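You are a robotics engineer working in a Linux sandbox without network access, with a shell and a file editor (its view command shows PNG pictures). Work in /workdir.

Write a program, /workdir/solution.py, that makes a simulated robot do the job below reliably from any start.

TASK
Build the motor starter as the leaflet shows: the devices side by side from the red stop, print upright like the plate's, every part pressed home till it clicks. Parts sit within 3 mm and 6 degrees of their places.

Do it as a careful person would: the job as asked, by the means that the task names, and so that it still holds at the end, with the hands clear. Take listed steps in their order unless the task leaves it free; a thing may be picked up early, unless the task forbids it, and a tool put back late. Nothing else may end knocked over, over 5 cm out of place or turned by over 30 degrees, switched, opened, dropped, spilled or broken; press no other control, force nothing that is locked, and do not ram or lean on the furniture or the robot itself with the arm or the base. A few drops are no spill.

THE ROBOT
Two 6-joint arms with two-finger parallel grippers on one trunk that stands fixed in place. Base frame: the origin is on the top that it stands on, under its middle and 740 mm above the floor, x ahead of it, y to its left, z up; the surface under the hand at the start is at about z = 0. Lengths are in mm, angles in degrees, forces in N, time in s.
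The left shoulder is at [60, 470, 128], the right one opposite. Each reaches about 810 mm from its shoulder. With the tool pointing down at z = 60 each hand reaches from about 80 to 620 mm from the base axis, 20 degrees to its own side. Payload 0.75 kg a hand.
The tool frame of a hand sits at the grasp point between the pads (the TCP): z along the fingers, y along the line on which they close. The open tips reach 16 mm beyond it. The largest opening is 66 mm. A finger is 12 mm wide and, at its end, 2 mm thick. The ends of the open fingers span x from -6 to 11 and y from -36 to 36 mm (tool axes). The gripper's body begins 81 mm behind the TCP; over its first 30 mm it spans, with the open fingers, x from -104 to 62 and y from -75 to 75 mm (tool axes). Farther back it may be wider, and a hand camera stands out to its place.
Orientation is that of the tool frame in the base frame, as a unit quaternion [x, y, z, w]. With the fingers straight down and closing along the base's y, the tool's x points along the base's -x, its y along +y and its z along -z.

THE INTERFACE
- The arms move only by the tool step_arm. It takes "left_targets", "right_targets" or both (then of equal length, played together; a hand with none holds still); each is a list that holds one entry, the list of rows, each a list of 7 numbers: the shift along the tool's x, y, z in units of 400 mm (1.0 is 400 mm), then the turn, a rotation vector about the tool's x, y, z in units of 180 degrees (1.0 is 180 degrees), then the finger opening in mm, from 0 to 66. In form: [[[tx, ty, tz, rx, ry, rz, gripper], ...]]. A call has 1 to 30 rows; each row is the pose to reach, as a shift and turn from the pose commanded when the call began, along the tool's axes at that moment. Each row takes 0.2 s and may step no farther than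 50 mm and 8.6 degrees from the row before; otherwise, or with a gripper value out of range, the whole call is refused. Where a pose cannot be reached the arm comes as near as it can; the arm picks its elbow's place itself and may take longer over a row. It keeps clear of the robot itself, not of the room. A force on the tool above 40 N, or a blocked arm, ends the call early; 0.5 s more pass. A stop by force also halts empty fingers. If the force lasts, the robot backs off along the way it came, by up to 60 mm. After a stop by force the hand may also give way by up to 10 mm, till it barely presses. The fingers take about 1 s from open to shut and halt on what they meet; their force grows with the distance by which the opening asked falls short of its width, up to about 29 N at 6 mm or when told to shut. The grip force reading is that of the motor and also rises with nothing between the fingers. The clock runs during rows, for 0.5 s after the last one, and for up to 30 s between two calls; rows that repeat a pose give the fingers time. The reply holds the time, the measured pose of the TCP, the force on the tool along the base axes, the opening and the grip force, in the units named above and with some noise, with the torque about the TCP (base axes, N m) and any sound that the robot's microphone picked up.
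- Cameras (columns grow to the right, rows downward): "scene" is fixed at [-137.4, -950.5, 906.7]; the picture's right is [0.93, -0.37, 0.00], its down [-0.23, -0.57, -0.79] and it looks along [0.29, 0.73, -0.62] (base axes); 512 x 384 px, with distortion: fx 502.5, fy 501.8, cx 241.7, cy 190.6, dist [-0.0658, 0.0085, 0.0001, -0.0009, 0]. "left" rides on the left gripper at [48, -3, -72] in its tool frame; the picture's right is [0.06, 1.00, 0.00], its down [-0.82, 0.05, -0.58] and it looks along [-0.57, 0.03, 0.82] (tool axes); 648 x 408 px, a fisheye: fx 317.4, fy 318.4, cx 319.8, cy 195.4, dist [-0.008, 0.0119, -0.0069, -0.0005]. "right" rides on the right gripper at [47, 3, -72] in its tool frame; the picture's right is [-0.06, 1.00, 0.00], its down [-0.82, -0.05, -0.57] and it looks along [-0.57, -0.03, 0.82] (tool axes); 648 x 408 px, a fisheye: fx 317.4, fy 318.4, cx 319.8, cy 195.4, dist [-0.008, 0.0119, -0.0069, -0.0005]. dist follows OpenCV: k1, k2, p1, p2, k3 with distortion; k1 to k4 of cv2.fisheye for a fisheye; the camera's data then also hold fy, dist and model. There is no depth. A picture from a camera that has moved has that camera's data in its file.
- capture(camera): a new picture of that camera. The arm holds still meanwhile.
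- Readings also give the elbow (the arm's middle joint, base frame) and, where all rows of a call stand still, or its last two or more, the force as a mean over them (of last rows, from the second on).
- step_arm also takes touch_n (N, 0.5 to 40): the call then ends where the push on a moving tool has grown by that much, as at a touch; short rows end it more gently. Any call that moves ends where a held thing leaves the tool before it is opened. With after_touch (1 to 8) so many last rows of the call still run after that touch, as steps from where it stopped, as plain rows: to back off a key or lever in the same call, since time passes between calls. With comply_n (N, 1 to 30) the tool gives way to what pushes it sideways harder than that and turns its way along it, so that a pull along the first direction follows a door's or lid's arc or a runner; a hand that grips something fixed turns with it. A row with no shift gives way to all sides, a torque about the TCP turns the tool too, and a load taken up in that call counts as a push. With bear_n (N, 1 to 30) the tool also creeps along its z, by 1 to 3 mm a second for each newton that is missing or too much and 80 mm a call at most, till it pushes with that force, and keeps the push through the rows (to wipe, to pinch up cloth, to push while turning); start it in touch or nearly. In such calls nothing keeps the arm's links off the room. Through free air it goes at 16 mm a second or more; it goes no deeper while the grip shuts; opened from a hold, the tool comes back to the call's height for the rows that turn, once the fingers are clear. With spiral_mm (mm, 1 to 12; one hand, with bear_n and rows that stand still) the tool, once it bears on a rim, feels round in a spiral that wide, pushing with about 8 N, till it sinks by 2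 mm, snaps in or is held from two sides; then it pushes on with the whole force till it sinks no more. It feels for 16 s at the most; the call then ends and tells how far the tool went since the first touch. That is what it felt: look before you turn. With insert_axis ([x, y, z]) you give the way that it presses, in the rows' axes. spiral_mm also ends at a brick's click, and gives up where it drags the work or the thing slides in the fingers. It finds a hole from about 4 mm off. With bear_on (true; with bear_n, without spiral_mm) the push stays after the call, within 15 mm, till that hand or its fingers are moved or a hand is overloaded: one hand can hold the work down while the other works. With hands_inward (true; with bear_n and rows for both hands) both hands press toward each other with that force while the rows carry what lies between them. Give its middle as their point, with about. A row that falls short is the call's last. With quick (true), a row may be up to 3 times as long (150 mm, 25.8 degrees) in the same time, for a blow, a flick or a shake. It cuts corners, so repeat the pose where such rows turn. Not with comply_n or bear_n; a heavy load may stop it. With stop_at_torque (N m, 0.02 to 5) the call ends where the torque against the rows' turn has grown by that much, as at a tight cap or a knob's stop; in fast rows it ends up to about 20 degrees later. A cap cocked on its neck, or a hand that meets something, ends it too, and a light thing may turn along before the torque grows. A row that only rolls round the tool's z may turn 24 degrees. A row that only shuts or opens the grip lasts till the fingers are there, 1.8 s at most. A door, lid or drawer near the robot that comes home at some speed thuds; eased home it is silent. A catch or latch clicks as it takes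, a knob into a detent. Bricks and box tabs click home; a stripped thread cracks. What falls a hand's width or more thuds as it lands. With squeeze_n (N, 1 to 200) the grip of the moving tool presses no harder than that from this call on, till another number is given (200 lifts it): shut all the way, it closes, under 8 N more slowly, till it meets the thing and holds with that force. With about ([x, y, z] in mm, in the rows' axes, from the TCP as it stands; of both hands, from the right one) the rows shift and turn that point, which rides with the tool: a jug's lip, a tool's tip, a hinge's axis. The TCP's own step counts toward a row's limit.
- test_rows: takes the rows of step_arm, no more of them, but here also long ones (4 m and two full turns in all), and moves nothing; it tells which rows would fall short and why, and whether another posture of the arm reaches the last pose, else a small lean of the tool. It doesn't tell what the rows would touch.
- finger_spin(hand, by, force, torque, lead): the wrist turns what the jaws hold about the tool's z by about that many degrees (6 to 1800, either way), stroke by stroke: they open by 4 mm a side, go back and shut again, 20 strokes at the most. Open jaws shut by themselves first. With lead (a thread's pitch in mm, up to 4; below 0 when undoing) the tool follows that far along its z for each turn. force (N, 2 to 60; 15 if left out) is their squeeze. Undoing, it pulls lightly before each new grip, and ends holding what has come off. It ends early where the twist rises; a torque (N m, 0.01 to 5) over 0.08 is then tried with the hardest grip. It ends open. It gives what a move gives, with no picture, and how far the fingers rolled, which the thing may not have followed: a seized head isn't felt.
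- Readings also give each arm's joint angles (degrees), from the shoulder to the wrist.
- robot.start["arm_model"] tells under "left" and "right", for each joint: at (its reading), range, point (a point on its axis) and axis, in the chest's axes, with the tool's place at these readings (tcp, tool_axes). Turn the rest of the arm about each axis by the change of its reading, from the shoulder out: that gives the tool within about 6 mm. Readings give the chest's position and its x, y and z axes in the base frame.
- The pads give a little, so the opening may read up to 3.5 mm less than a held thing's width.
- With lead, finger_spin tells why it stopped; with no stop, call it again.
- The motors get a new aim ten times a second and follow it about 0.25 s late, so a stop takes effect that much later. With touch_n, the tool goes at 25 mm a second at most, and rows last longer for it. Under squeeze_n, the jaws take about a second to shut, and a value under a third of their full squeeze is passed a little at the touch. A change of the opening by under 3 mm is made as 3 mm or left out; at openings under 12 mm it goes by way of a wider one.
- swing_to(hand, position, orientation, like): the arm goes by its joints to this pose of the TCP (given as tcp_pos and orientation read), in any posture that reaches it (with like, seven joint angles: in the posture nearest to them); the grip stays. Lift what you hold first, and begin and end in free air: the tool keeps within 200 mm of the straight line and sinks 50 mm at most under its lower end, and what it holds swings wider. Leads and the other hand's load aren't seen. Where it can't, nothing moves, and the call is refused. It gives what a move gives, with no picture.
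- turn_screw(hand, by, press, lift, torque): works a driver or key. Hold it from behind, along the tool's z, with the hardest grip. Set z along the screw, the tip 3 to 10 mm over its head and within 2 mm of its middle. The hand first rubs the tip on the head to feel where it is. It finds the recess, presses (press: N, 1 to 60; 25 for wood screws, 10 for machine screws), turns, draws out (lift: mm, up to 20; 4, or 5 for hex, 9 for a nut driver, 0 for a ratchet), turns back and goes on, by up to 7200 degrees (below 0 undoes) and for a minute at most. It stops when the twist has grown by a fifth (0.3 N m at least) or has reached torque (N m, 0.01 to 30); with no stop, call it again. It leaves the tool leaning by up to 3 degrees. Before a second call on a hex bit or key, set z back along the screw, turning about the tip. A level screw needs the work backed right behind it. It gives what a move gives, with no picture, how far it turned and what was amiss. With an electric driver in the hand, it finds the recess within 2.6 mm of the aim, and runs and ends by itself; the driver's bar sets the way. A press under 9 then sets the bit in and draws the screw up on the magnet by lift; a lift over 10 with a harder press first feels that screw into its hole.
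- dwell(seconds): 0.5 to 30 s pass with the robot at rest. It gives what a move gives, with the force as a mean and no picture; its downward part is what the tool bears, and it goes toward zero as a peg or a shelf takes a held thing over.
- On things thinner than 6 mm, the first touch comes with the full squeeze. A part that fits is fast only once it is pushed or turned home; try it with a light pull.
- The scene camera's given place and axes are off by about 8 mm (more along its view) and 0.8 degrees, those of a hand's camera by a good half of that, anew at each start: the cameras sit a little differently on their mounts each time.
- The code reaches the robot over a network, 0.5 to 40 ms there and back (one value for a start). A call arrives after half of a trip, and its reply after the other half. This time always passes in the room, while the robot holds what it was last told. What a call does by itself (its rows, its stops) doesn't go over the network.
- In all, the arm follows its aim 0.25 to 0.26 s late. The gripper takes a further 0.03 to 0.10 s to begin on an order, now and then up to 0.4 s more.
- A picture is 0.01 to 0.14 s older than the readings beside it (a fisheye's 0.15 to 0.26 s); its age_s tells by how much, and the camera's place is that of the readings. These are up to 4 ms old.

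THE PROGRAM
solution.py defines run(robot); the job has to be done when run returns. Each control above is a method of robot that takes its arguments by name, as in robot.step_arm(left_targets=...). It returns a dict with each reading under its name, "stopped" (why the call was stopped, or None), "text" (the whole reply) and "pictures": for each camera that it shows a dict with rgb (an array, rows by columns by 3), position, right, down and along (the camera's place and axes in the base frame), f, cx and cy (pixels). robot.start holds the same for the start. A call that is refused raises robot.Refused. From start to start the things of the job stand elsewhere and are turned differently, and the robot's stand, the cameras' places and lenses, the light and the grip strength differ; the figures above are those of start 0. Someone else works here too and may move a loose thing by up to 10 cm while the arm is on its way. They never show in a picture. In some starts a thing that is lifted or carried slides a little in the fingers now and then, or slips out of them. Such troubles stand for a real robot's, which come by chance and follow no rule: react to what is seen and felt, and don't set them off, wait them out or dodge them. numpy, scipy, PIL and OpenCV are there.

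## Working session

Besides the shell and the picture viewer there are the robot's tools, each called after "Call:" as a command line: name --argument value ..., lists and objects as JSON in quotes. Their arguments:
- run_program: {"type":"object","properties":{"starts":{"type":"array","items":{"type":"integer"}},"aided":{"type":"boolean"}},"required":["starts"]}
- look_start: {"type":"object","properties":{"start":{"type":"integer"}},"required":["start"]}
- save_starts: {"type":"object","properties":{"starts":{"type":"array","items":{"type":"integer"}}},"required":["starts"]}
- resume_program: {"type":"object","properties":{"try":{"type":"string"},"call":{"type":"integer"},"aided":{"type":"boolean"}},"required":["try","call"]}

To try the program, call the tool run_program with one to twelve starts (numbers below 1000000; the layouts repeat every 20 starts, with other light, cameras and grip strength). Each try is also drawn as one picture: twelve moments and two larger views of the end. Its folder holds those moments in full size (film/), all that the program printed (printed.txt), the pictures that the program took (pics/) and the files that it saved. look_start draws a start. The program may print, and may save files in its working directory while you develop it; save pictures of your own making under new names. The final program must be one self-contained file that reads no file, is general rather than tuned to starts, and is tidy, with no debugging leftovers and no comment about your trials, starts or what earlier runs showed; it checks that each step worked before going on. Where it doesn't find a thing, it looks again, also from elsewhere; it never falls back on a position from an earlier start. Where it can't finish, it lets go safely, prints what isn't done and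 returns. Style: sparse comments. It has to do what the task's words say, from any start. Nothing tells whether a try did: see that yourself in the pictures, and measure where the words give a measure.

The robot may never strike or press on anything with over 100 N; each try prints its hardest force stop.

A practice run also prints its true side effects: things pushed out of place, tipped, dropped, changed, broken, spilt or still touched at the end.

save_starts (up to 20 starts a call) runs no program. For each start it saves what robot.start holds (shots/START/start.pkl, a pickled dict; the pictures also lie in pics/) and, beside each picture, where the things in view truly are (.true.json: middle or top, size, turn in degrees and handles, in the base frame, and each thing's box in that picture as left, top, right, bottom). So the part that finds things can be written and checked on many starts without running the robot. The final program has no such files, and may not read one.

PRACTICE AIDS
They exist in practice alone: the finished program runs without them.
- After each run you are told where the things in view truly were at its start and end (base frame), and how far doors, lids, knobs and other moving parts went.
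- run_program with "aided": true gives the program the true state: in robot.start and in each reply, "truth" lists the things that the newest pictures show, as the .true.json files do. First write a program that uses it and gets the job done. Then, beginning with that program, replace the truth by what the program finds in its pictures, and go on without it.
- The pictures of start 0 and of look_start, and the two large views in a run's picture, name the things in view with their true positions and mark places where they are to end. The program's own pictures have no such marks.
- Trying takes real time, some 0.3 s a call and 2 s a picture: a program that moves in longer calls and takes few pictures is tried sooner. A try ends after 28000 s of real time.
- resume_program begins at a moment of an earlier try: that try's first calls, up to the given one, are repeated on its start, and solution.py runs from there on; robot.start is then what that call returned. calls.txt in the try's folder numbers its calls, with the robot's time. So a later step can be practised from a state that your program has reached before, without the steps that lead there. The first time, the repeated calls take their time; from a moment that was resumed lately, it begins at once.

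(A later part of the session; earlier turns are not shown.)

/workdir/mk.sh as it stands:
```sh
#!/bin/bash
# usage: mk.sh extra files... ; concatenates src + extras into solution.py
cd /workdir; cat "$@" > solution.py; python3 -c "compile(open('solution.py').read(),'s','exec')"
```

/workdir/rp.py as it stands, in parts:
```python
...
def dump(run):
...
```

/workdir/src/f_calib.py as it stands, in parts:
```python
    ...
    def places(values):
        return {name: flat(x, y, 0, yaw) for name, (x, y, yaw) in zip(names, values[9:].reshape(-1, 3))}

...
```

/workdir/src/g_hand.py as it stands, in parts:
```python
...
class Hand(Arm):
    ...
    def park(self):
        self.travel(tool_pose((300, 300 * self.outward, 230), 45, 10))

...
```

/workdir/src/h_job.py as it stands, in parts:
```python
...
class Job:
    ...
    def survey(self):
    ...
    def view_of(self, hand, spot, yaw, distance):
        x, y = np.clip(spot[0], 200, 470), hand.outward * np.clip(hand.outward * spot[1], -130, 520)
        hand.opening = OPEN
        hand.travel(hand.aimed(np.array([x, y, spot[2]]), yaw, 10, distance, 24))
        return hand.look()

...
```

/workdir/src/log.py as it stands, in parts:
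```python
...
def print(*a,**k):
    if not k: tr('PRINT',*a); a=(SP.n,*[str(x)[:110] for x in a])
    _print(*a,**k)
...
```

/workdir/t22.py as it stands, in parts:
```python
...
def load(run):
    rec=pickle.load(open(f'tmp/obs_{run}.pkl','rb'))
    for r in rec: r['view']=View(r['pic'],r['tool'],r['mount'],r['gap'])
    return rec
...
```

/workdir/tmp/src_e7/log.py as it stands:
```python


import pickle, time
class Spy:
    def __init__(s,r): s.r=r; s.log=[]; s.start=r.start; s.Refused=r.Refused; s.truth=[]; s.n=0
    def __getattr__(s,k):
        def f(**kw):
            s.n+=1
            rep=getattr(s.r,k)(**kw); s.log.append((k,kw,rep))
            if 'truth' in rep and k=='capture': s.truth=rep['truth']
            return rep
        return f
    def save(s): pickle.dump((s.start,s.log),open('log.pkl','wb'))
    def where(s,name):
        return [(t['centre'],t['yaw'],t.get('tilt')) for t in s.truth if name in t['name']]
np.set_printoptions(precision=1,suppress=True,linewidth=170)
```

```bash
cd /workdir; cat src/g_hand.py src/h_job.py
```

```text
# ---------------------------------------------------------------- hands

TIP = 16.2
PADS = np.array([3.0, 0.0, 10.0])
HOUSING = np.vstack([grid(np.linspace(-104, 62, 9), np.linspace(-75, 75, 9), (-81, -130)), grid((30, 52), (-20, 0, 20), -68)])


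def hull(opening):
    """Points on the gripper, in the tool's axes."""
    depth, across, outer, side = grid(np.linspace(0, 96, 13), (0, 0.5, 1), (0, 1), (-1, 1)).T
    thickness = np.minimum(2.3 + 0.43 * depth, 38)
    fingers = np.c_[8 + 0.2 * depth - across * (9.7 + 0.56 * depth), side * (opening / 2 + outer * thickness), TIP - depth]
    return np.vstack([fingers, HOUSING])


class Hand(Arm):
    """An arm with its camera, what it holds (load, in the tool's axes) and where it has seen the plate and its board."""

    def __init__(self, robot, side):
        super().__init__(robot, side)
        picture = robot.start["pictures"][side]
        axes = rot(rotvec(np.c_[picture["right"], picture["down"], picture["along"]]))
        self.mount = inv(self.reading) @ pose(picture["position"], axes)
        self.outward = 1 if side == "left" else -1
        self.sightings, self.places = [], {}
        self.load, self.support, self.ceiling = None, 1.0, 100.0

    def picture(self):
        return self.robot.capture(camera=self.side)["pictures"][self.side]

    def look(self):
        return View(self.picture(), self.tool, self.mount, self.gap)

    def aimed(self, spot, yaw, tilt, distance, lean):
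        """The pose from which the camera has the spot at that distance, lean degrees off the tool's z."""
        T = tool_pose((0, 0, 0), yaw, tilt)
        sight = rot((0, -lean, 0))[:, 2]
        return shifted(T, spot - apply(T, self.mount[:3, 3] + distance * sight))

    def above(self, T):
        """T, raised till the hand and its load are over everything."""
        points = np.vstack([hull(self.gap), self.load.skin]) if self.load else hull(self.gap)
        return self.eased(shifted(T, UP * max(0, self.ceiling - apply(T, points)[:, 2].min())))

    def rise(self):
        goal = self.above(self.tool)
        if goal[2, 3] > self.tool[2, 3] + 6:
            self.move(goal, 20)

    def travel(self, goal):
        self.rise()
        self.move(self.above(goal))

    def park(self):
        self.travel(tool_pose((300, 300 * self.outward, 230), 45, 10))

    def reaches(self, goal, opening, margin):
        """Whether the arm gets down to goal with margin mm to spare from its own base."""
        inward = (self.chain.points[0] - goal[:3, 3]) * (1, 1, 0)
        try:
            path = self.path(self.above(goal), np.linspace(0.2, 1, 5))
            last = self.angles_for(shifted(goal, margin * inward / norm(inward)), path[-1])
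        except Trouble:
            return False
        return "every row" in self.robot.test_rows(**self.rows([*path, last], opening))["text"]

    def floor(self, x, y):
        for name, shape in (("board", BOARD), ("plate", PLATE)):
            if (np.abs(apply(inv(self.places[name]), (x, y, 0))) < shape.size / 2)[:2].all():
                return shape.hi[0, 2]
        return 0.0

    def look_at_load(self):
        view = self.look()
        self.support, self.load.T = in_hand(view, self.load.shape, self.load.T, self.support)
        if self.support < 0.25:
            raise Trouble("it doesn't show between the fingers")
        return view

    def release(self):
        self.sag.carry(0)
        self.load = None
        self.set_opening(min(OPEN, self.gap + 13))

    def sight(self, name, shape, shot, around):
        """Fits the board or the plate in a picture, and the joints' offsets to all that was seen so far."""
        picture, angles = shot
        view = View(picture, self.tool_at(angles), self.mount, self.gap)
        _, body = search(view, Body(shape, self.places.get(name, around)), [], 70, np.arange(-12, 13, 3), 5)
        fit = Fit(view, [body], [], body.T, (10, 10, 10, 3, 3, 3), (12, 6, 3))
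        if fit.support > 0.42:
            self.sightings.append((name, angles, view.tool, fit))
            self.places = calibrate(self, self.sightings)
        return fit.support > 0.42

    def shoot(self, *aim):
        self.travel(self.aimed(*aim))
        return self.picture(), self.angles

    def survey(self):
        """Calibrates on the board and the plate. Gives the views of the board."""
        board, plate = np.array([295, 305 * self.outward, 0]), np.array([265, 30 * self.outward, 0])
        shots = [self.shoot(board, *aim) for aim in ((0, 24, 330, 29), (-50, 20, 300, 27), (90, 15, 320, 27))]
        self.mount = mount_from_fingers([View(picture, self.tool, self.mount, self.gap) for picture, _ in shots])
        seen = sum(self.sight("board", BOARD, shot, flat(*board, -90)) for shot in shots)
        for yaw in (45, -20):
            if seen < 2:
                seen += self.sight("board", BOARD, self.shoot(board, yaw, 20, 340, 27), flat(*board, -90))
        seen = 0
        for yaw, distance in ((90, 230), (0, 290), (45, 260), (70, 280)):
            if seen < 2:
                seen += self.sight("plate", PLATE, self.shoot(plate, yaw, 0, distance, 20), flat(265, -25, 0, -90))
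        if len(self.places) < 2:
            raise Trouble(f"the {self.side} camera doesn't find its board and the plate")
        return [View(picture, self.tool_at(angles), self.mount, self.gap) for picture, angles in shots]


# ---------------------------------------------------------------- the job

# In the leaflet's order: part, hand, its place on the plate (x, z), the fingertips on it (x, z), its width there, weight
STEPS = [
    ("circuit breaker", "left", (-93.5, 13.2), (-3, 44.5), 45, 2.2),
    ("fuse holder", "left", (-58, 13.2), (0, 44.5), 45, 0.6),
    ("contactor", "left", (-26, 13.2), (-3, 45), 45, 3.0),
    ("timer", "left", (6, 13.2), (0, 44.5), 45, 0.8),
    ("relay socket", "left", (29.5, 13.2), (1, 16), 58, 0.2),
    ("grey terminal", "right", (50, 13.2), (0, 33), 38, 0.2),
    ("grey terminal", "right", (62.5, 13.2), (0, 33), 38, 0.2),
    ("grey terminal", "right", (75, 13.2), (0, 33), 38, 0.2),
    ("blue terminal", "right", (87.5, 13.2), (0, 33), 38, 0.2),
    ("earth terminal", "right", (100, 13.2), (0, 33), 38, 0.2),
    ("end stop", "right", (113.5, 13.2), (0, 18), 46, 0.2),
    ("fuse carrier", "right", (-58, 77.5), (-2.5, 8.5), 30, 0.2),
    ("auxiliary block", "left", (-26, 77.5), (-3, 9), 36, 0.2),
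    ("relay", "right", (29.5, 45.5), (-3, 17), 28, 0.2),
    ("marker", "right", (113.5, 45.5), (-2.5, 9), 28, 0.2),
]
SEEN = 0.27  # the least score of a true match
TIPPING = 50  # how far the tool leans to take up a fallen part


class Grip:
    """The tool's pose in a part's own axes, and the part's width there."""

    def __init__(self, T, width):
        self.T, self.width, self.opening = T, width, min(OPEN, width + 16)


class Part(Body):
    def __init__(self, name, hand, seat, tips, width, weight):
        super().__init__(SHAPES[name])
        self.name, self.hand, self.weight = name, hand, weight
        self.seat = pose((seat[0], 0, seat[1]))
        self.plugs_in = seat[1] > 20
        self.grip = Grip(pose((tips[0], 0, tips[1] + TIP), rot((180, 0, 0))), width)
        self.lost, self.upset, self.clicked, self.done, self.tries = True, False, False, False, 0

    def seen_at(self, T):
        """Takes a sighting; of a part that looks the same both ways round, the way nearer to how it last stood."""
        last = flat(0, 0, 0, -90) if self.T is None else self.T
        ways = [T, T @ flat(0, 0, 0, 180)] if self.shape.symmetric else [T]
        T = min(ways, key=lambda way: norm(apart(way, last)[3:]))
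        self.T = turned(T, apply(T, self.shape.centre), lean_of(T)) if norm(lean_of(T)) < 4 else T
        self.lost = False

    def sides(self, T):
        """The part's own level directions in which the camera can stand for a grip."""
        axes = (0, 1) if T[2, 2] > 0.7 else (1,) if T[2, 2] < -0.7 else (2,)
        return [sign * np.eye(3)[axis] for axis in axes for sign in (1, -1)]

    def grip_from(self, T, side, tilt=0):
        up = np.eye(3)[np.abs(T[2, :3]).argmax()]
        up = up * np.sign(up @ T[2, :3])
        across = np.cross(side, up)
        axes = rot(-tilt * across) @ np.c_[side, across, -up]
        middle, width = self.shape.centre, np.abs(across) @ self.shape.size
        if width > 60:
            middle, width = 54 * UP, self.grip.width
        tips = middle + 5 * axes[:, 2]
        height = (tips - self.shape.centre) @ up + np.abs(up) @ self.shape.size / 2
        tips = tips + up * max(0, 2 + 5 * abs(np.sin(np.radians(tilt))) - height)
        return Grip(pose(tips - TIP * axes[:, 2], axes), width)

    def next_grip(self, T):
        """The grip for the rail, or else the one that tips the part a quarter turn toward upright."""
        return self.grip if T[2, 2] > 0.7 else self.grip_from(T, self.sides(T)[0], TIPPING)


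class Job:
    def __init__(self, robot):
        self.hands = {side: Hand(robot, side) for side in ("left", "right")}
        self.parts = [Part(name, self.hands[side], *rest) for name, side, *rest in STEPS]
        self.troubles = (Trouble, robot.Refused)

    def assembly(self, plate):
        return [Body(PLATE, plate)] + [Body(part.shape, plate @ part.seat) for part in self.parts if part.done]

    def others(self, part):
        loose = [other for other in self.parts if not (other is part or other.done or other.lost)]
        return self.assembly(part.hand.places["plate"]) + loose

    # ---- finding

    def survey(self):
        for side in ("right", "left"):
            self.hands[side].park()
        for side in ("right", "left"):
            hand = self.hands[side]
            views = hand.survey()
            if side == "right":
                hand.park()
            board = hand.places["board"]
            cells = apply(board, grid(np.arange(-100, 101, 50), np.arange(-125, 126, 50), 8))
            rests = [rot(yaw * UP) @ board[:3, :3] for yaw in (-4, 4, -12, 12)]
            for part in self.parts:
                if part.hand is hand:
                    score, body = best_of(scan(view, part.shape, cells, rests, self.others(part)) for view in views)
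                    if score > SEEN:
                        part.seen_at(body.T)

    def view_of(self, hand, spot, yaw, distance):
        x, y = np.clip(spot[0], 200, 470), hand.outward * np.clip(hand.outward * spot[1], -130, 520)
        hand.opening = OPEN
        hand.travel(hand.aimed(np.array([x, y, spot[2]]), yaw, 10, distance, 24))
        return hand.look()

    def match_near(self, part, view, spot, reach):
        """The best match, lying in any way, within reach of a spot; the part's own seat counts too."""
        hand, others = part.hand, self.others(part)
        steps = np.arange(-reach, reach + 1, 50)
        cells = [(x, y, hand.floor(x, y)) for x, y in spot[:2] + grid(steps, steps) if 90 < x < 540]
        matches = [scan(view, part.shape, cells, part.shape.rests(12), others)]
        seat = Body(part.shape, hand.places["plate"] @ part.seat)
        if np.abs(seat.centre - spot)[:2].max() < reach + 30:
            matches.append(settle(view, seat, others, 20))
        return best_of(settle(view, body, others, 3, loose=True) for _, body in matches if body)

    def find(self, part):
        """Looks for a part round where it last was, then over the board and the plate, and checks each find from near."""
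        hand = part.hand
        board, plate = hand.places["board"][:3, 3], hand.places["plate"][:3, 3] + (0, 80 * hand.outward, 0)
        last = board if part.T is None else part.centre * (1, 1, 0)
        for spot, yaw, reach in ((last, 45, 100), (last, -20, 150), (board, 0, 200), (plate, 45, 200), (board, 90, 200)):
            try:
                view = self.view_of(hand, spot, yaw, 250 + reach / 3)
            except Trouble:
                continue
            score, body = self.match_near(part, view, spot, reach)
            if score > 0.6 * SEEN:
                score, body = self.match_near(part, self.view_of(hand, body.centre, 70, 170), body.centre, 0)
            if score > SEEN:
                part.upset = True
                return part.seen_at(body.T)
        raise Trouble("not found")

    # ---- picking

    def room(self, part, T, grip, others):
        """How far the gripper stays from everything else when it takes the part at T."""
        points = apply(T @ grip.T, np.vstack([hull(grip.opening), HOUSING - 50 * UP]))
        return min(apply(T @ grip.T, HOUSING)[:, 2].min() - 10, *(other.distance(points) for other in others))

    def reachable(self, part, T, grip):
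        return part.hand.reaches(T @ grip.T, grip.opening, 5 + 3 * part.tries)

    def free_place(self, part, grip, matrix):
        """Where the part, turned to matrix and then to any heading, can be set down and be taken again."""
        hand, others = part.hand, self.others(part)
        board = hand.places["board"]
        spots = [*apply(board, grid(np.linspace(-72, 72, 5), np.linspace(-90, 90, 5), 0)), *grid((340, 400), 510 * hand.outward, 0)]
        places = []
        for x, y, _ in spots:
            near = [other for other in others if other.distance(np.array([[x, y, 20]])) < 200] or others
            for yaw in np.arange(-135, 181, 45):
                T = part.shape.stood(rot(yaw * UP) @ matrix, x, y, hand.floor(x, y))
                skin = Body(part.shape, T).skin[::5]
                room = min(16, self.room(part, T, grip, near), self.room(part, T, part.next_grip(T), near),
                           *(other.distance(skin) - 6 for other in near))
                awkward = norm((x - 330, y - board[1, 3])) + abs(wrap(yaw_of(T @ part.next_grip(T).T) + 90)) + abs(yaw) / 2
                places += [(room - awkward / 40, T)] if room > 4 else []
        places = [T for _, T in sorted(places, key=lambda place: -place[0])]
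        for T in places[:40]:
            if self.reachable(part, T, grip) and self.reachable(part, T, part.next_grip(T)):
                return T
        raise Trouble("no free place to set it down")

    def take(self, part, grip):
        """Goes down to the part, looking on the way, grips it and lifts it."""
        hand = part.hand
        hand.opening = grip.opening
        start = part.T @ grip.T @ pose(-90 * UP)
        hand.travel(start)
        if hand.tool[2, 3] > start[2, 3] + 25:
            hand.move(start)
        for back in (40, 2):
            score, body = settle(hand.look(), part, self.others(part), 12, loose=part.upset)
            if score < SEEN:
                raise Trouble("it isn't where it was")
            part.seen_at(body.T)
            hand.move(part.T @ grip.T @ pose(-back * UP), 20)
        hand.trim(part.T @ grip.T, PADS, 1.2, 1.5)
        if norm(hand.miss(part.T @ grip.T, PADS)) > 4:
            raise Trouble("the hand doesn't get down to it")
        hand.set_opening(0)
        if abs(hand.gap - grip.width) > 4:
            hand.set_opening(grip.opening)
            raise Trouble("the grip missed")
        held = inv(hand.tool) @ part.T
        held[:3, 3] -= (0, apply(held, part.shape.centre)[1], 0)
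        hand.load, hand.support = Body(part.shape, held), 1.0
        hand.sag.carry(part.weight)
        hand.rise()

    def put(self, part, T):
        hand = part.hand
        hand.travel(T @ inv(hand.load.T))
        for height in (20, 4):
            hand.look_at_load()
            hand.move(shifted(T, height * UP) @ inv(hand.load.T), 16)
        hand.ease(shifted(T, -1.5 * UP) @ inv(hand.load.T), hand.load.centre, free=False)
        part.T, part.upset = T, True
        hand.release()
        hand.move(hand.tool @ pose(-35 * UP), 15)
        hand.rise()

    def fetch(self, part):
        """Takes the part by its grip for the rail. First stands it up, or moves it to where there is room, if need be."""
        for _ in range(6):
            T, others, wanted = part.T, self.others(part), part.next_grip(part.T)
            plain = [part.grip_from(T, side, tilt) for tilt in (0, 25, -25) for side in part.sides(T)]
            rooms = {grip: min(self.room(part, T, grip, others), 10) for grip in [wanted, *plain]}
            rooms[wanted] += 10 if rooms[wanted] > 1.5 else 0.5
            grip = next((grip for grip in sorted(rooms, key=rooms.get, reverse=True) if self.reachable(part, T, grip)), None)
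            if grip is None:
                raise Trouble("no grip is in reach")
            if grip is part.grip:
                return self.take(part, grip)
            matrix = rot(lean_of(T)) @ T[:3, :3] @ rot(90 * grip.T[:3, 1] * (grip is wanted))
            place = self.free_place(part, grip, rot(lean_of(matrix)) @ matrix)
            self.take(part, grip)
            self.put(part, place)
        raise Trouble("it can't be got into the right grip")

    # ---- fitting

    def see_plate(self, part, view, hiding):
        """Fits the plate with what is on it; from many starts, if it shows badly where it was."""
        hand = part.hand

        def fitted(T):
            fit = Fit(view, self.assembly(T), hiding, T @ part.seat, (4, 4, 3, 0.2, 0.2, 0.7))
            return fit.support, fit.move @ T

        plate = hand.places["plate"]
        plate = turned(plate, (plate @ part.seat)[:3, 3], lean_of(plate))
        support, best = fitted(plate)
        if support < 0.42:
            starts = [plate @ pose(shift) for shift in grid(np.arange(-28, 29, 7), (-7, 0, 7), 0)]
            starts.append(search(view, Body(PLATE, plate), hiding, 100, np.arange(-24, 25, 3), 5)[1].T)
            other = best_of(fitted(fitted(T)[1]) for T in starts)
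            support, best = other if other[0] > 1.1 * support else (support, best)
        if support < 0.3:
            raise Trouble("the plate doesn't show")
        hand.places["plate"] = best

    def observe(self, part):
        """Looks at the held part and the plate together. Gives the part's shift and turn from its seat."""
        hand = part.hand
        view = hand.look_at_load()
        load = Body(part.shape, view.tool @ hand.load.T)
        self.see_plate(part, view, [load])
        return as_six(inv(hand.places["plate"] @ part.seat) @ load.T)

    def over_seat(self, part, along, height):
        return part.hand.places["plate"] @ shifted(part.seat, (along, 0, height)) @ inv(part.hand.load.T)

    def press(self, part):
        """Lets the part down and, if it sits true, presses harder and harder till it clicks."""
        hand, foot = part.hand, part.hand.load.T[:3, 3]
        hand.heard = ""
        try:
            hand.trim(self.over_seat(part, 0, 10), foot)
            hand.ease(self.over_seat(part, 0, 1.5), foot, free=False)
            hand.bear(-6 * UP, foot)
            if not hand.clicked and (np.abs(self.observe(part)) < (2.4, 1.8, 7.5, 4, 4, 4)).all():
                for force in (12, 18, 24, 29, 34):
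                    if not hand.clicked:
                        hand.bear(-force * UP, foot)
            hand.bear(0 * UP, foot)
        except Trouble:
            if not hand.clicked:
                raise
        return hand.clicked

    def place(self, part):
        """Brings a device down beside its neighbour and slides it over; a plug-in part comes straight down."""
        hand = part.hand
        hand.travel(self.over_seat(part, 0 if part.plugs_in else 8, 0))
        self.observe(part)
        if not part.plugs_in:
            hand.move(self.over_seat(part, 5, 14), 16)
            self.observe(part)
        for _ in range(3):
            hand.move(self.over_seat(part, 0 if part.plugs_in else 1, 10), 14)
            if norm(self.observe(part)[3:5]) < 2 and self.press(part):
                part.T, part.clicked = hand.places["plate"] @ part.seat, True
                hand.release()
                return hand.move(hand.eased(shifted(hand.tool, 45 * UP)), 15)
        raise Trouble("it doesn't click")

    def inspect(self, part, view):
        """Measures where a part that has clicked sits."""
        hand = part.hand
        seat = Body(part.shape, hand.places["plate"] @ part.seat)
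        self.see_plate(part, view, [seat])
        seat.T = hand.places["plate"] @ part.seat
        others = self.assembly(hand.places["plate"])
        fitted = Body(part.shape, Fit(view, [seat], others, seat.T, (2, 2, 1, 1.5, 1.5, 1.5), (8, 5, 3)).move @ seat.T)
        off = as_six(inv(seat.T) @ fitted.T)
        if score_of(view, fitted, others) < 0.5 * SEEN or norm(off[:3]) > 3 or norm(off[3:]) > 6:
            raise Trouble("it doesn't show in its place")
        part.off, part.done = off, True

    def back_off(self, part):
        hand = part.hand
        if hand.load and hand.gap < 4:
            part.T, hand.load = hand.tool @ hand.load.T, None
            hand.sag.carry(0)
        part.lost = not hand.load
        hand.rise()

    def mount(self, part):
        hand = part.hand
        hand.ceiling = 14 + max(86, *(body.skin[:, 2].max() for body in self.others(part)))
        for part.tries in range(7):
            try:
                if part.tries:
                    self.back_off(part)
                if part.clicked:
                    return self.inspect(part, self.view_of(hand, part.centre, 100 - 15 * part.tries, 150))
                if not hand.load:
                    if part.lost:
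                        self.find(part)
                    self.fetch(part)
                self.place(part)
                return self.inspect(part, hand.look())
            except self.troubles as trouble:
                print(f"{part.name}: {trouble}")
        raise Trouble(f"the {part.name} can't be fitted")

    def build(self):
        self.survey()
        for before, part in zip([self.parts[0], *self.parts], self.parts):
            if before.hand is not part.hand:
                before.hand.park()
            self.mount(part)

    def clear_away(self, hand):
        """Sets down whatever the hand still holds and takes it out of the way."""
        part = next((part for part in self.parts if not part.done), None)
        if hand.load:
            self.back_off(part)
        if hand.load:
            T = hand.tool @ hand.load.T
            self.put(part, self.free_place(part, Grip(inv(hand.load.T), hand.gap), rot(lean_of(T)) @ T[:3, :3]))
        hand.park()


def run(robot):
    job = Job(robot)
    try:
        job.build()
    except job.troubles as trouble:
        print(f"Stopping: {trouble}")
    for hand in job.hands.values():
        try:
            job.clear_away(hand)
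        except job.troubles as trouble:
            print(f"The {hand.side} hand can't be cleared: {trouble}")
    left = [part.name for part in job.parts if not part.done]
    print("Not done: " + ", ".join(left) if left else "Every part has clicked home and was seen in its place.")
```

```bash
cd /workdir; cat src/log.py; cat rp.py; cat dv.py; cat tmp/drop.py; cat t30.py t31.py; ls runs; ls shots
```

```text
import pickle, time, functools
np.set_printoptions(precision=1,suppress=True,linewidth=200)
TR=open('trace.txt','w',buffering=1)
def tr(*a): print(SP.n,*a,file=TR)
class Spy:
    def __init__(s,r): s.r=r; s.log=[]; s.start=r.start; s.Refused=r.Refused; s.truth={}; s.n=0; s.t=0
    def __getattr__(s,k):
        def f(**kw):
            s.n+=1
            rep=getattr(s.r,k)(**kw); s.log.append((k,kw,rep)); s.t=rep.get('t',s.t)
            if k=='capture': s.truth=rep.get('truth',[])
            if rep.get('heard') or rep.get('stopped'): tr('   >>',rep.get('heard'),rep.get('stopped'))
            if k=='test_rows' and 'every' not in rep['text']: tr('   test',rep['text'][:150])
            return rep
        return f
    def save(s): pickle.dump((s.start,s.log),open('log.pkl','wb'))
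def near_truth(name,c):
    t=[t for t in SP.truth if name.split()[-1] in t['name'].split()[-1] and (not 'terminal' in name or name==t['name'])]
    if not t: return None
    t=min(t,key=lambda t:norm(np.subtract(t['centre'],c))); return t['centre'],t['yaw'],t['tilt']
def spy(cls,name,after):
    f=getattr(cls,name)
    def g(self,*a,**k):
        r=f(self,*a,**k); after(self,r,*a); return r
    setattr(cls,name,g)
def before(cls,name,fn):
    f=getattr(cls,name)
    def g(self,*a,**k):
        fn(self,*a); return f(self,*a,**k)
    setattr(cls,name,g)
_so=score_of; LS=[0]
def score_of(*a): LS[0]=_so(*a); return LS[0]
_bo=best_of
def best_of(m): r=_bo(m); LS[0]=r[0]; return r
_Fit=Fit; LF=[None]
def Fit(*a): LF[0]=_Fit(*a); return LF[0]
spy(Part,'seen_at',lambda p,r,T:tr(' seen',p.name,'%.2f'%LS[0],p.centre,rotvec(p.T[:3,:3]),near_truth(p.name,p.centre)))
spy(Job,'observe',lambda j,r,p:tr('  obs',r,'held',as_six(p.grip.T@p.hand.load.T),'%.2f'%p.hand.support,'plate',LF[0].six,'%.2f'%LF[0].support,near_truth(p.name,(p.hand.tool@p.hand.load.T)[:3,3])))
spy(Job,'inspect',lambda j,r,p,v:tr(' DONE',p.name,p.off,'%.2f'%LS[0],'nominal y',-25-p.seat[0,3],near_truth(p.name,p.centre),'t',SP.t))
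spy(Job,'match_near',lambda j,r,p,v,s,re:tr(' match',re,'%.2f'%r[0],r[1] and (r[1].centre,rotvec(r[1].T[:3,:3])),near_truth(p.name,s)))
spy(Arm,'bear',lambda h,r,f,pt:tr('   bear',-f[2],apply(h.tool,pt),h.force))
spy(Hand,'survey',lambda h,r:tr(h.side,h.errors,len(h.sightings),h.places['plate'][:2,3]))
before(Job,'take',lambda j,p,g:tr('TAKE',p.name,'std' if g is p.grip else as_six(g.T)))
before(Job,'put',lambda j,p,T:tr('PUT',p.name,as_six(T)))
before(Job,'find',lambda j,p:tr('FIND',p.name,None if p.T is None else p.centre))
_print=print
def print(*a,**k):
    if not k: tr('PRINT',*a); a=(SP.n,*[str(x)[:110] for x in a])
    _print(*a,**k)
ONLY=None
_build=Job.build
def build(self):
    if ONLY is None: return _build(self)
    self.survey()
    for a,b in zip([ONLY[0],*ONLY],ONLY):
        if self.parts[a].hand is not self.parts[b].hand: self.parts[a].hand.park()
        self.mount(self.parts[b])
Job.build=build
_run=run
def run(robot):
    global SP
    SP=Spy(robot); t0=time.process_time()
    try: _run(SP)
    finally: SP.save(); _print('calls',SP.n,'t',SP.t,'cpu',round(time.process_time()-t0))
import sys,pickle,types,numpy as np
def replay(run,hook=None,code=None):
    st,log=pickle.load(open(f'/workdir/runs/{run}/log.pkl','rb')); it=iter(log)
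    class Ref(Exception): pass
    class R:
        start=st; Refused=Ref; n=0; truth=[]
        def __getattr__(s,k):
            def f(**kw):
                kk,_,r=next(it); s.n+=1; assert kk==k,(kk,k,s.n)
                if k=='capture': s.truth=r.get('truth',[])
                return r
            return f
    full=open(code or f'/workdir/runs/{run}/solution.py').read(); src=full.split('import pickle, time, functools')[0]
    if 'ONLY=None' in full: src+=full[full.index('ONLY=None'):full.index('_run=run')]+'\n'.join(l for l in full.splitlines() if l.startswith('ONLY='))
    G={'print':lambda *a,**k:None}; exec(src,G); r=R()
    if hook: hook(G,r)
    try: G['run'](r)
    except (StopIteration,RuntimeError) as e: print('end',repr(e))
    return G
def dump(run):
    rec=[]
    def hook(G,r):
        J=G['Job']; sp=J.see_plate
        def see(self,part,view,hiding):
            h=part.hand
            rec.append(dict(n=r.n,i=self.parts.index(part),name=part.name,side=h.side,pic=view.lens,tool=view.tool,mount=view.mount,gap=view.gap,angles=h.angles,errors=h.errors,
                held=h.load.T.copy() if h.load else None,plate=h.places['plate'].copy(),truth=r.truth,seat=part.seat.copy(),force=h.force))
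            sp(self,part,view,hiding); rec[-1]['after']=h.places['plate'].copy()
        J.see_plate=see
    replay(run,hook); pickle.dump(rec,open(f'/workdir/tmp/obs_{run}.pkl','wb')); print(run,len(rec))
if __name__=='__main__': dump(sys.argv[1])
import sys,pickle,glob,time,types,json
for f in sorted(glob.glob('/workdir/src/[a-h]_*.py')): exec(open(f).read())
from sheet import looks, sheet
from lay import LAY
np.set_printoptions(precision=2,suppress=True,linewidth=170)
TRUE={'rail contactor':'contactor','blue timer':'timer','orange relay':'relay','yellow marker':'marker'}
def start_of(s): return pickle.load(open(f'/workdir/shots/{s}/start.pkl','rb'))
def arm_of(st,side): return Arm(types.SimpleNamespace(start=st),side)
def given_mount(A,pic):
    return inv(A.reading)@pose(pic['position'],rot(rotvec(np.c_[pic['right'],pic['down'],pic['along']])))
def draw(view,bodies,k=1,others=(),col=(0,0,255),im=None):
    if im is None:
        im=cv2.resize(np.ascontiguousarray(view.rgb[...,::-1]),None,fx=k,fy=k,interpolation=cv2.INTER_CUBIC)
        cs,_=cv2.findContours(cv2.resize(view.clear.astype(np.uint8),None,fx=k,fy=k,interpolation=0),cv2.RETR_LIST,cv2.CHAIN_APPROX_NONE)
        cv2.drawContours(im,cs,-1,(0,160,0),1)
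    if not bodies: return im
    for a,b in view.project(view.visible_edges(bodies,others)):
        m=(a+b)/2; a=m+(a-m)*.6; b=m+(b-m)*.6
        cv2.line(im,tuple(np.round(((a+.5)*k-.5)*16).astype(int)),tuple(np.round(((b+.5)*k-.5)*16).astype(int)),col,1,cv2.LINE_AA,4)
    return im
def truth(s):
    out=[]
    for t in LAY[s]:
        n=TRUE.get(t['name'],t['name'])
        if n in SHAPES: out.append(Body(SHAPES[n],flat(*t['centre'][:2],8,t['yaw'])))
        elif 'board' in n: out.append(Body(BOARD,flat(*t['centre'][:2],0,t['yaw'])))
        elif 'plate' in n: out.append(Body(PLATE,flat(*t['centre'][:2],0,t['yaw'])))
    return out
def replay(run,hook=None,code=None):
    """Runs a try's own program on its log; hook(kind, locals) sees every Fit."""
    st,log=pickle.load(open(f'/workdir/runs/{run}/log.pkl','rb')); it=iter(log)
    class R:
        start=st; Refused=RuntimeError; n=0; truth=[]
        def where(s,n): return []
        def __getattr__(s,k):
            def f(**kw):
                kk,_,r=next(it); s.n+=1; assert kk==k,(kk,k); s.truth=r.get('truth',s.truth); return r
            return f
    G={'print':lambda *a,**k:None}; exec(open(code or f'/workdir/runs/{run}/solution.py').read(),G); r=R()
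    if hook: hook(G,r)
    try: G['job'](r)
    except (StopIteration,G['Trouble']): pass
    return G

def build(self):
    self.survey(); rng=np.random.default_rng(int(self.parts[0].centre[0]*100)); data=[]
    for side,idx in (('left',(12,4,3,1)),('right',(14,13,11,10,9,5))):
        H=self.hands[side]
        for i in idx:
            p=self.parts[i]; H.ceiling=100
            if p.lost: continue
            try:
                if not self.reachable(p,p.T,p.grip): continue
                H.sag.carry(0); self.take(p,p.grip)
                goal=H.above(self.over_seat(p,8,0)); path=H.path(goal,np.linspace(0,1,14)[1:])
                k=int(rng.integers(1,10)); aims=path-np.array([H.sag.at(a) for a in path])
                rows=H.rows(aims,0)
                for r in rows[side+'_targets'][0][k:]: r[6]=66.0
                H.read(H.robot.step_arm(**rows)); H.aim=H.angles if H.stopped else aims[-1]; H.command=H.chain.forward(H.aim)[0]; H.sag.lose_track()
                H.load=None; H.sag.carry(0); H.set_opening(66); p.lost=True
                tr('DROP',p.name,k,apply(H.tool_at(path[k]),PADS))
            except Trouble as t: tr('trouble',p.name,t); H.load=None; H.set_opening(66)
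        for spot in ((300,300),(280,160),(270,30)):
            for yaw,dist in ((45,280),(-20,300),(100,280),(70,200)):
                try: v=self.view_of(H,np.array([spot[0],spot[1]*H.outward,0]),yaw,dist)
                except Trouble: continue
                data.append(dict(side=side,pic=v.lens,tool=v.tool,mount=v.mount,gap=v.gap,truth=SP.truth,places=dict(H.places),spot=spot,yaw=yaw))
        H.park()
    pickle.dump(data,open('views.pkl','wb'))
Job.build=build
import sys; from rp import *; import dv,cv2
ims=[]
def hook(G,r):
    sc=G['scan']
    def scan(view,shape,cells,rests,others):
        m=sc(view,shape,cells,rests,others)
        if shape is G['SHAPES']['fuse holder'] and m[1] is not None and len(ims)<6:
            im=dv.draw(view,[m[1]],1,others=others); cv2.putText(im,'%d %.2f'%(r.n,m[0]),(10,30),0,.8,(0,0,255),2); ims.append(im)
        if r.n>60: raise RuntimeError
        return m
    G['scan']=scan
replay('014_start9',hook)
while len(ims)<6: ims.append(ims[0]*0)
cv2.imwrite('tmp/v.png',np.vstack([np.hstack(ims[:3]),np.hstack(ims[3:6])]))
from dv import *
ims=[]
for s in (12,14,15):
    D=pickle.load(open(f'runs/015_start{s}/views.pkl','rb'))
    for side in ('left','right'):
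        d=[d for d in D if d['side']==side and d['spot']==(280,160) and d['yaw']==45][0]
        ims.append(d['pic']['rgb'][...,::-1])
print(D[3]['truth'][:3])
cv2.imwrite('tmp/v.png',np.vstack([np.hstack(ims[0::2]),np.hstack(ims[1::2])]))
002_start0
003_start3
004_start18
004_start8
005_start0
005_start1
005_start18
005_start3
005_start5
005_start8
006_start0
006_start1
006_start18
006_start3
006_start5
006_start8
007_start0
007_start18
008_start0
009_start0
010_start0
010_start1
010_start2
010_start3
011_start3
011_start8
012_start3
012_start4
012_start6
012_start8
013_start3
013_start4
013_start6
014_start10
014_start11
014_start13
014_start7
014_start8
014_start9
015_start12
015_start14
015_start15
0
1
10
11
12
13
14
15
16
17
18
19
2
3
4
5
6
7
8
9
```

View /workdir/start0/pics/000_scene.png

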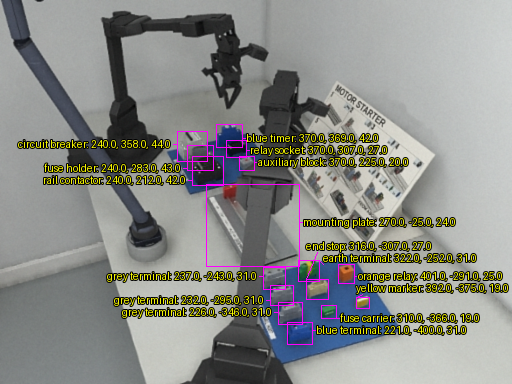

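```bash
cd /workdir; cat lay.py | head -30; cat sheet.py | head -30; python3 - <<'E'
import pickle
D=pickle.load(open('runs/015_start12/views.pkl','rb'))
print(len(D)); 
for t in D[3]['truth']: print(t)
E
```

```text
import json,glob,numpy as np,pickle
np.set_printoptions(precision=0,suppress=True,linewidth=170)
LAY={}
for s in range(20):
    seen={}
    for f in glob.glob(f'shots/{s}/pics/*.true.json'):
        for t in json.load(open(f))['things']: seen[(t['name'],tuple(t['centre']))]=t
    LAY[s]=list(seen.values())
if __name__=='__main__':
    by={}
    for s in LAY:
        for t in LAY[s]: by.setdefault(t['name'],[]).append([*t['centre'][:2],t['yaw'],np.hypot(t['centre'][0]-60,abs(t['centre'][1])-470)])
    for n,v in by.items(): v=np.array(v); print(n.ljust(22),len(v),v.min(0),v.max(0))
    print([len(LAY[s]) for s in LAY])
import cv2,numpy as np,pickle,sys
def looks(run):
    log=pickle.load(open(f'{run}/log.pkl','rb'))
    out=[];last={}
    for l in log:
        if l[0]=='look':
            r=dict(last); r.update(l[4]); out.append(l[:4]+(r,)+l[5:])
        else: last=l[4]
    return out
def sheet(ims,cols,out,labels=None):
    ims=[i.copy() for i in ims]
    if labels:
        for i,l in zip(ims,labels): cv2.putText(i,str(l),(5,16),0,0.55,(0,255,255),1,cv2.LINE_AA)
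    while len(ims)%cols: ims.append(np.zeros_like(ims[0]))
    cv2.imwrite(out,np.vstack([np.hstack(ims[r:r+cols]) for r in range(0,len(ims),cols)]))
if __name__=='__main__':
    ls=looks(sys.argv[1]); idx=eval(sys.argv[2])
    idx=[i for i in idx if i<len(ls)]
    sheet([np.ascontiguousarray(ls[i][4]['pictures'][ls[i][1]]['rgb'][...,::-1]) for i in idx],3,sys.argv[3],[f'{i} {ls[i][5]}' for i in idx])
24
{'name': 'circuit breaker', 'centre': [224.0, 362.0, 44.0], 'size': [52.0, 80.0, 73.0], 'yaw': -82.0, 'tilt': 0, 'foot_top_z': [8.0, 81.0]}
{'name': 'fuse holder', 'centre': [237.0, 160.0, 15.0], 'size': [18.0, 80.0, 70.0], 'yaw': -89.0, 'tilt': 79, 'foot_top_z': [0.0, 31.0]}
{'name': 'rail contactor', 'centre': [235.0, 219.0, 42.0], 'size': [45.0, 80.0, 68.0], 'yaw': -87.0, 'tilt': 0, 'foot_top_z': [8.0, 77.0]}
{'name': 'blue timer', 'centre': [340.0, 326.0, 42.0], 'size': [18.0, 80.0, 67.0], 'yaw': -87.0, 'tilt': 0, 'foot_top_z': [8.0, 75.0]}
{'name': 'relay socket', 'centre': [406.0, 256.0, 27.0], 'size': [28.0, 58.0, 38.0], 'yaw': -4.0, 'tilt': 180, 'foot_top_z': [8.0, 46.0]}
{'name': 'grey terminal', 'centre': [230.0, -245.0, 31.0], 'size': [12.0, 50.0, 46.0], 'yaw': -88.0, 'tilt': 0, 'foot_top_z': [8.0, 55.0]}
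{'name': 'grey terminal', 'centre': [229.0, -297.0, 31.0], 'size': [12.0, 50.0, 46.0], 'yaw': -95.0, 'tilt': 0, 'foot_top_z': [8.0, 55.0]}
{'name': 'grey terminal', 'centre': [227.0, -349.0, 31.0], 'size': [12.0, 50.0, 46.0], 'yaw': -89.0, 'tilt': 0, 'foot_top_z': [8.0, 55.0]}
{'name': 'blue terminal', 'centre': [226.0, -403.0, 31.0], 'size': [12.0, 50.0, 46.0], 'yaw': -93.0, 'tilt': 0, 'foot_top_z': [8.0, 55.0]}
{'name': 'earth terminal', 'centre': [315.0, -247.0, 31.0], 'size': [12.0, 50.0, 46.0], 'yaw': -86.0, 'tilt': 0, 'foot_top_z': [8.0, 55.0]}
{'name': 'end stop', 'centre': [314.0, -302.0, 27.0], 'size': [14.0, 46.0, 38.0], 'yaw': -88.0, 'tilt': 0, 'foot_top_z': [8.0, 46.0]}
{'name': 'fuse carrier', 'centre': [312.0, -362.0, 19.0], 'size': [12.0, 30.0, 22.0], 'yaw': -87.0, 'tilt': 0, 'foot_top_z': [8.0, 30.0]}
{'name': 'auxiliary block', 'centre': [313.0, 160.0, 12.0], 'size': [30.0, 36.0, 24.0], 'yaw': 84.0, 'tilt': 180, 'foot_top_z': [0.0, 24.0]}
{'name': 'orange relay', 'centre': [397.0, -279.0, 25.0], 'size': [21.0, 28.0, 34.0], 'yaw': -87.0, 'tilt': 0, 'foot_top_z': [8.0, 42.0]}
{'name': 'yellow marker', 'centre': [395.0, -364.0, 19.0], 'size': [8.0, 28.0, 22.0], 'yaw': -87.0, 'tilt': 0, 'foot_top_z': [8.0, 30.0]}
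{'name': 'switchgear kit board', 'centre': [298.0, 297.0, 4.0], 'size': [240.0, 280.0, 8.0], 'yaw': -85.0, 'tilt': 0, 'foot_top_z': [0.0, 8.0]}
```

```bash
cd /workdir; cat > tmp/collect.py <<'E'

def build(self):
    data={}
    for side in ("right","left"): self.hands[side].park()
    for side in ("right","left"):
        H=self.hands[side]; vs=H.survey(); D=data[side]=dict(survey=[],find=[])
        pack=lambda v,**k:dict(pic=v.lens,tool=v.tool,mount=v.mount,gap=v.gap,**k)
        D['survey']=[pack(v) for v in vs]; D['places']=dict(H.places)
        b=H.places['board'][:3,3]
        for spot,yaw,dist in ((b,45,290),(b,-20,290),(b*(1,.6,1),45,290),(b*(1,.6,1),-20,290)):
            try: D['find'].append(pack(self.view_of(H,spot,yaw,dist),spot=spot,yaw=yaw,truth=SP.truth))
            except Trouble: pass
        H.park()
    pickle.dump(data,open('views.pkl','wb'))
Job.build=build
E
./mk.sh src/[a-h]_*.py src/log.py tmp/collect.py; df -h /workdir | tail -1; du -sh runs
```

```text
/dev/vda        252G  4.8G   77G   6% /
2.9G	runs
```

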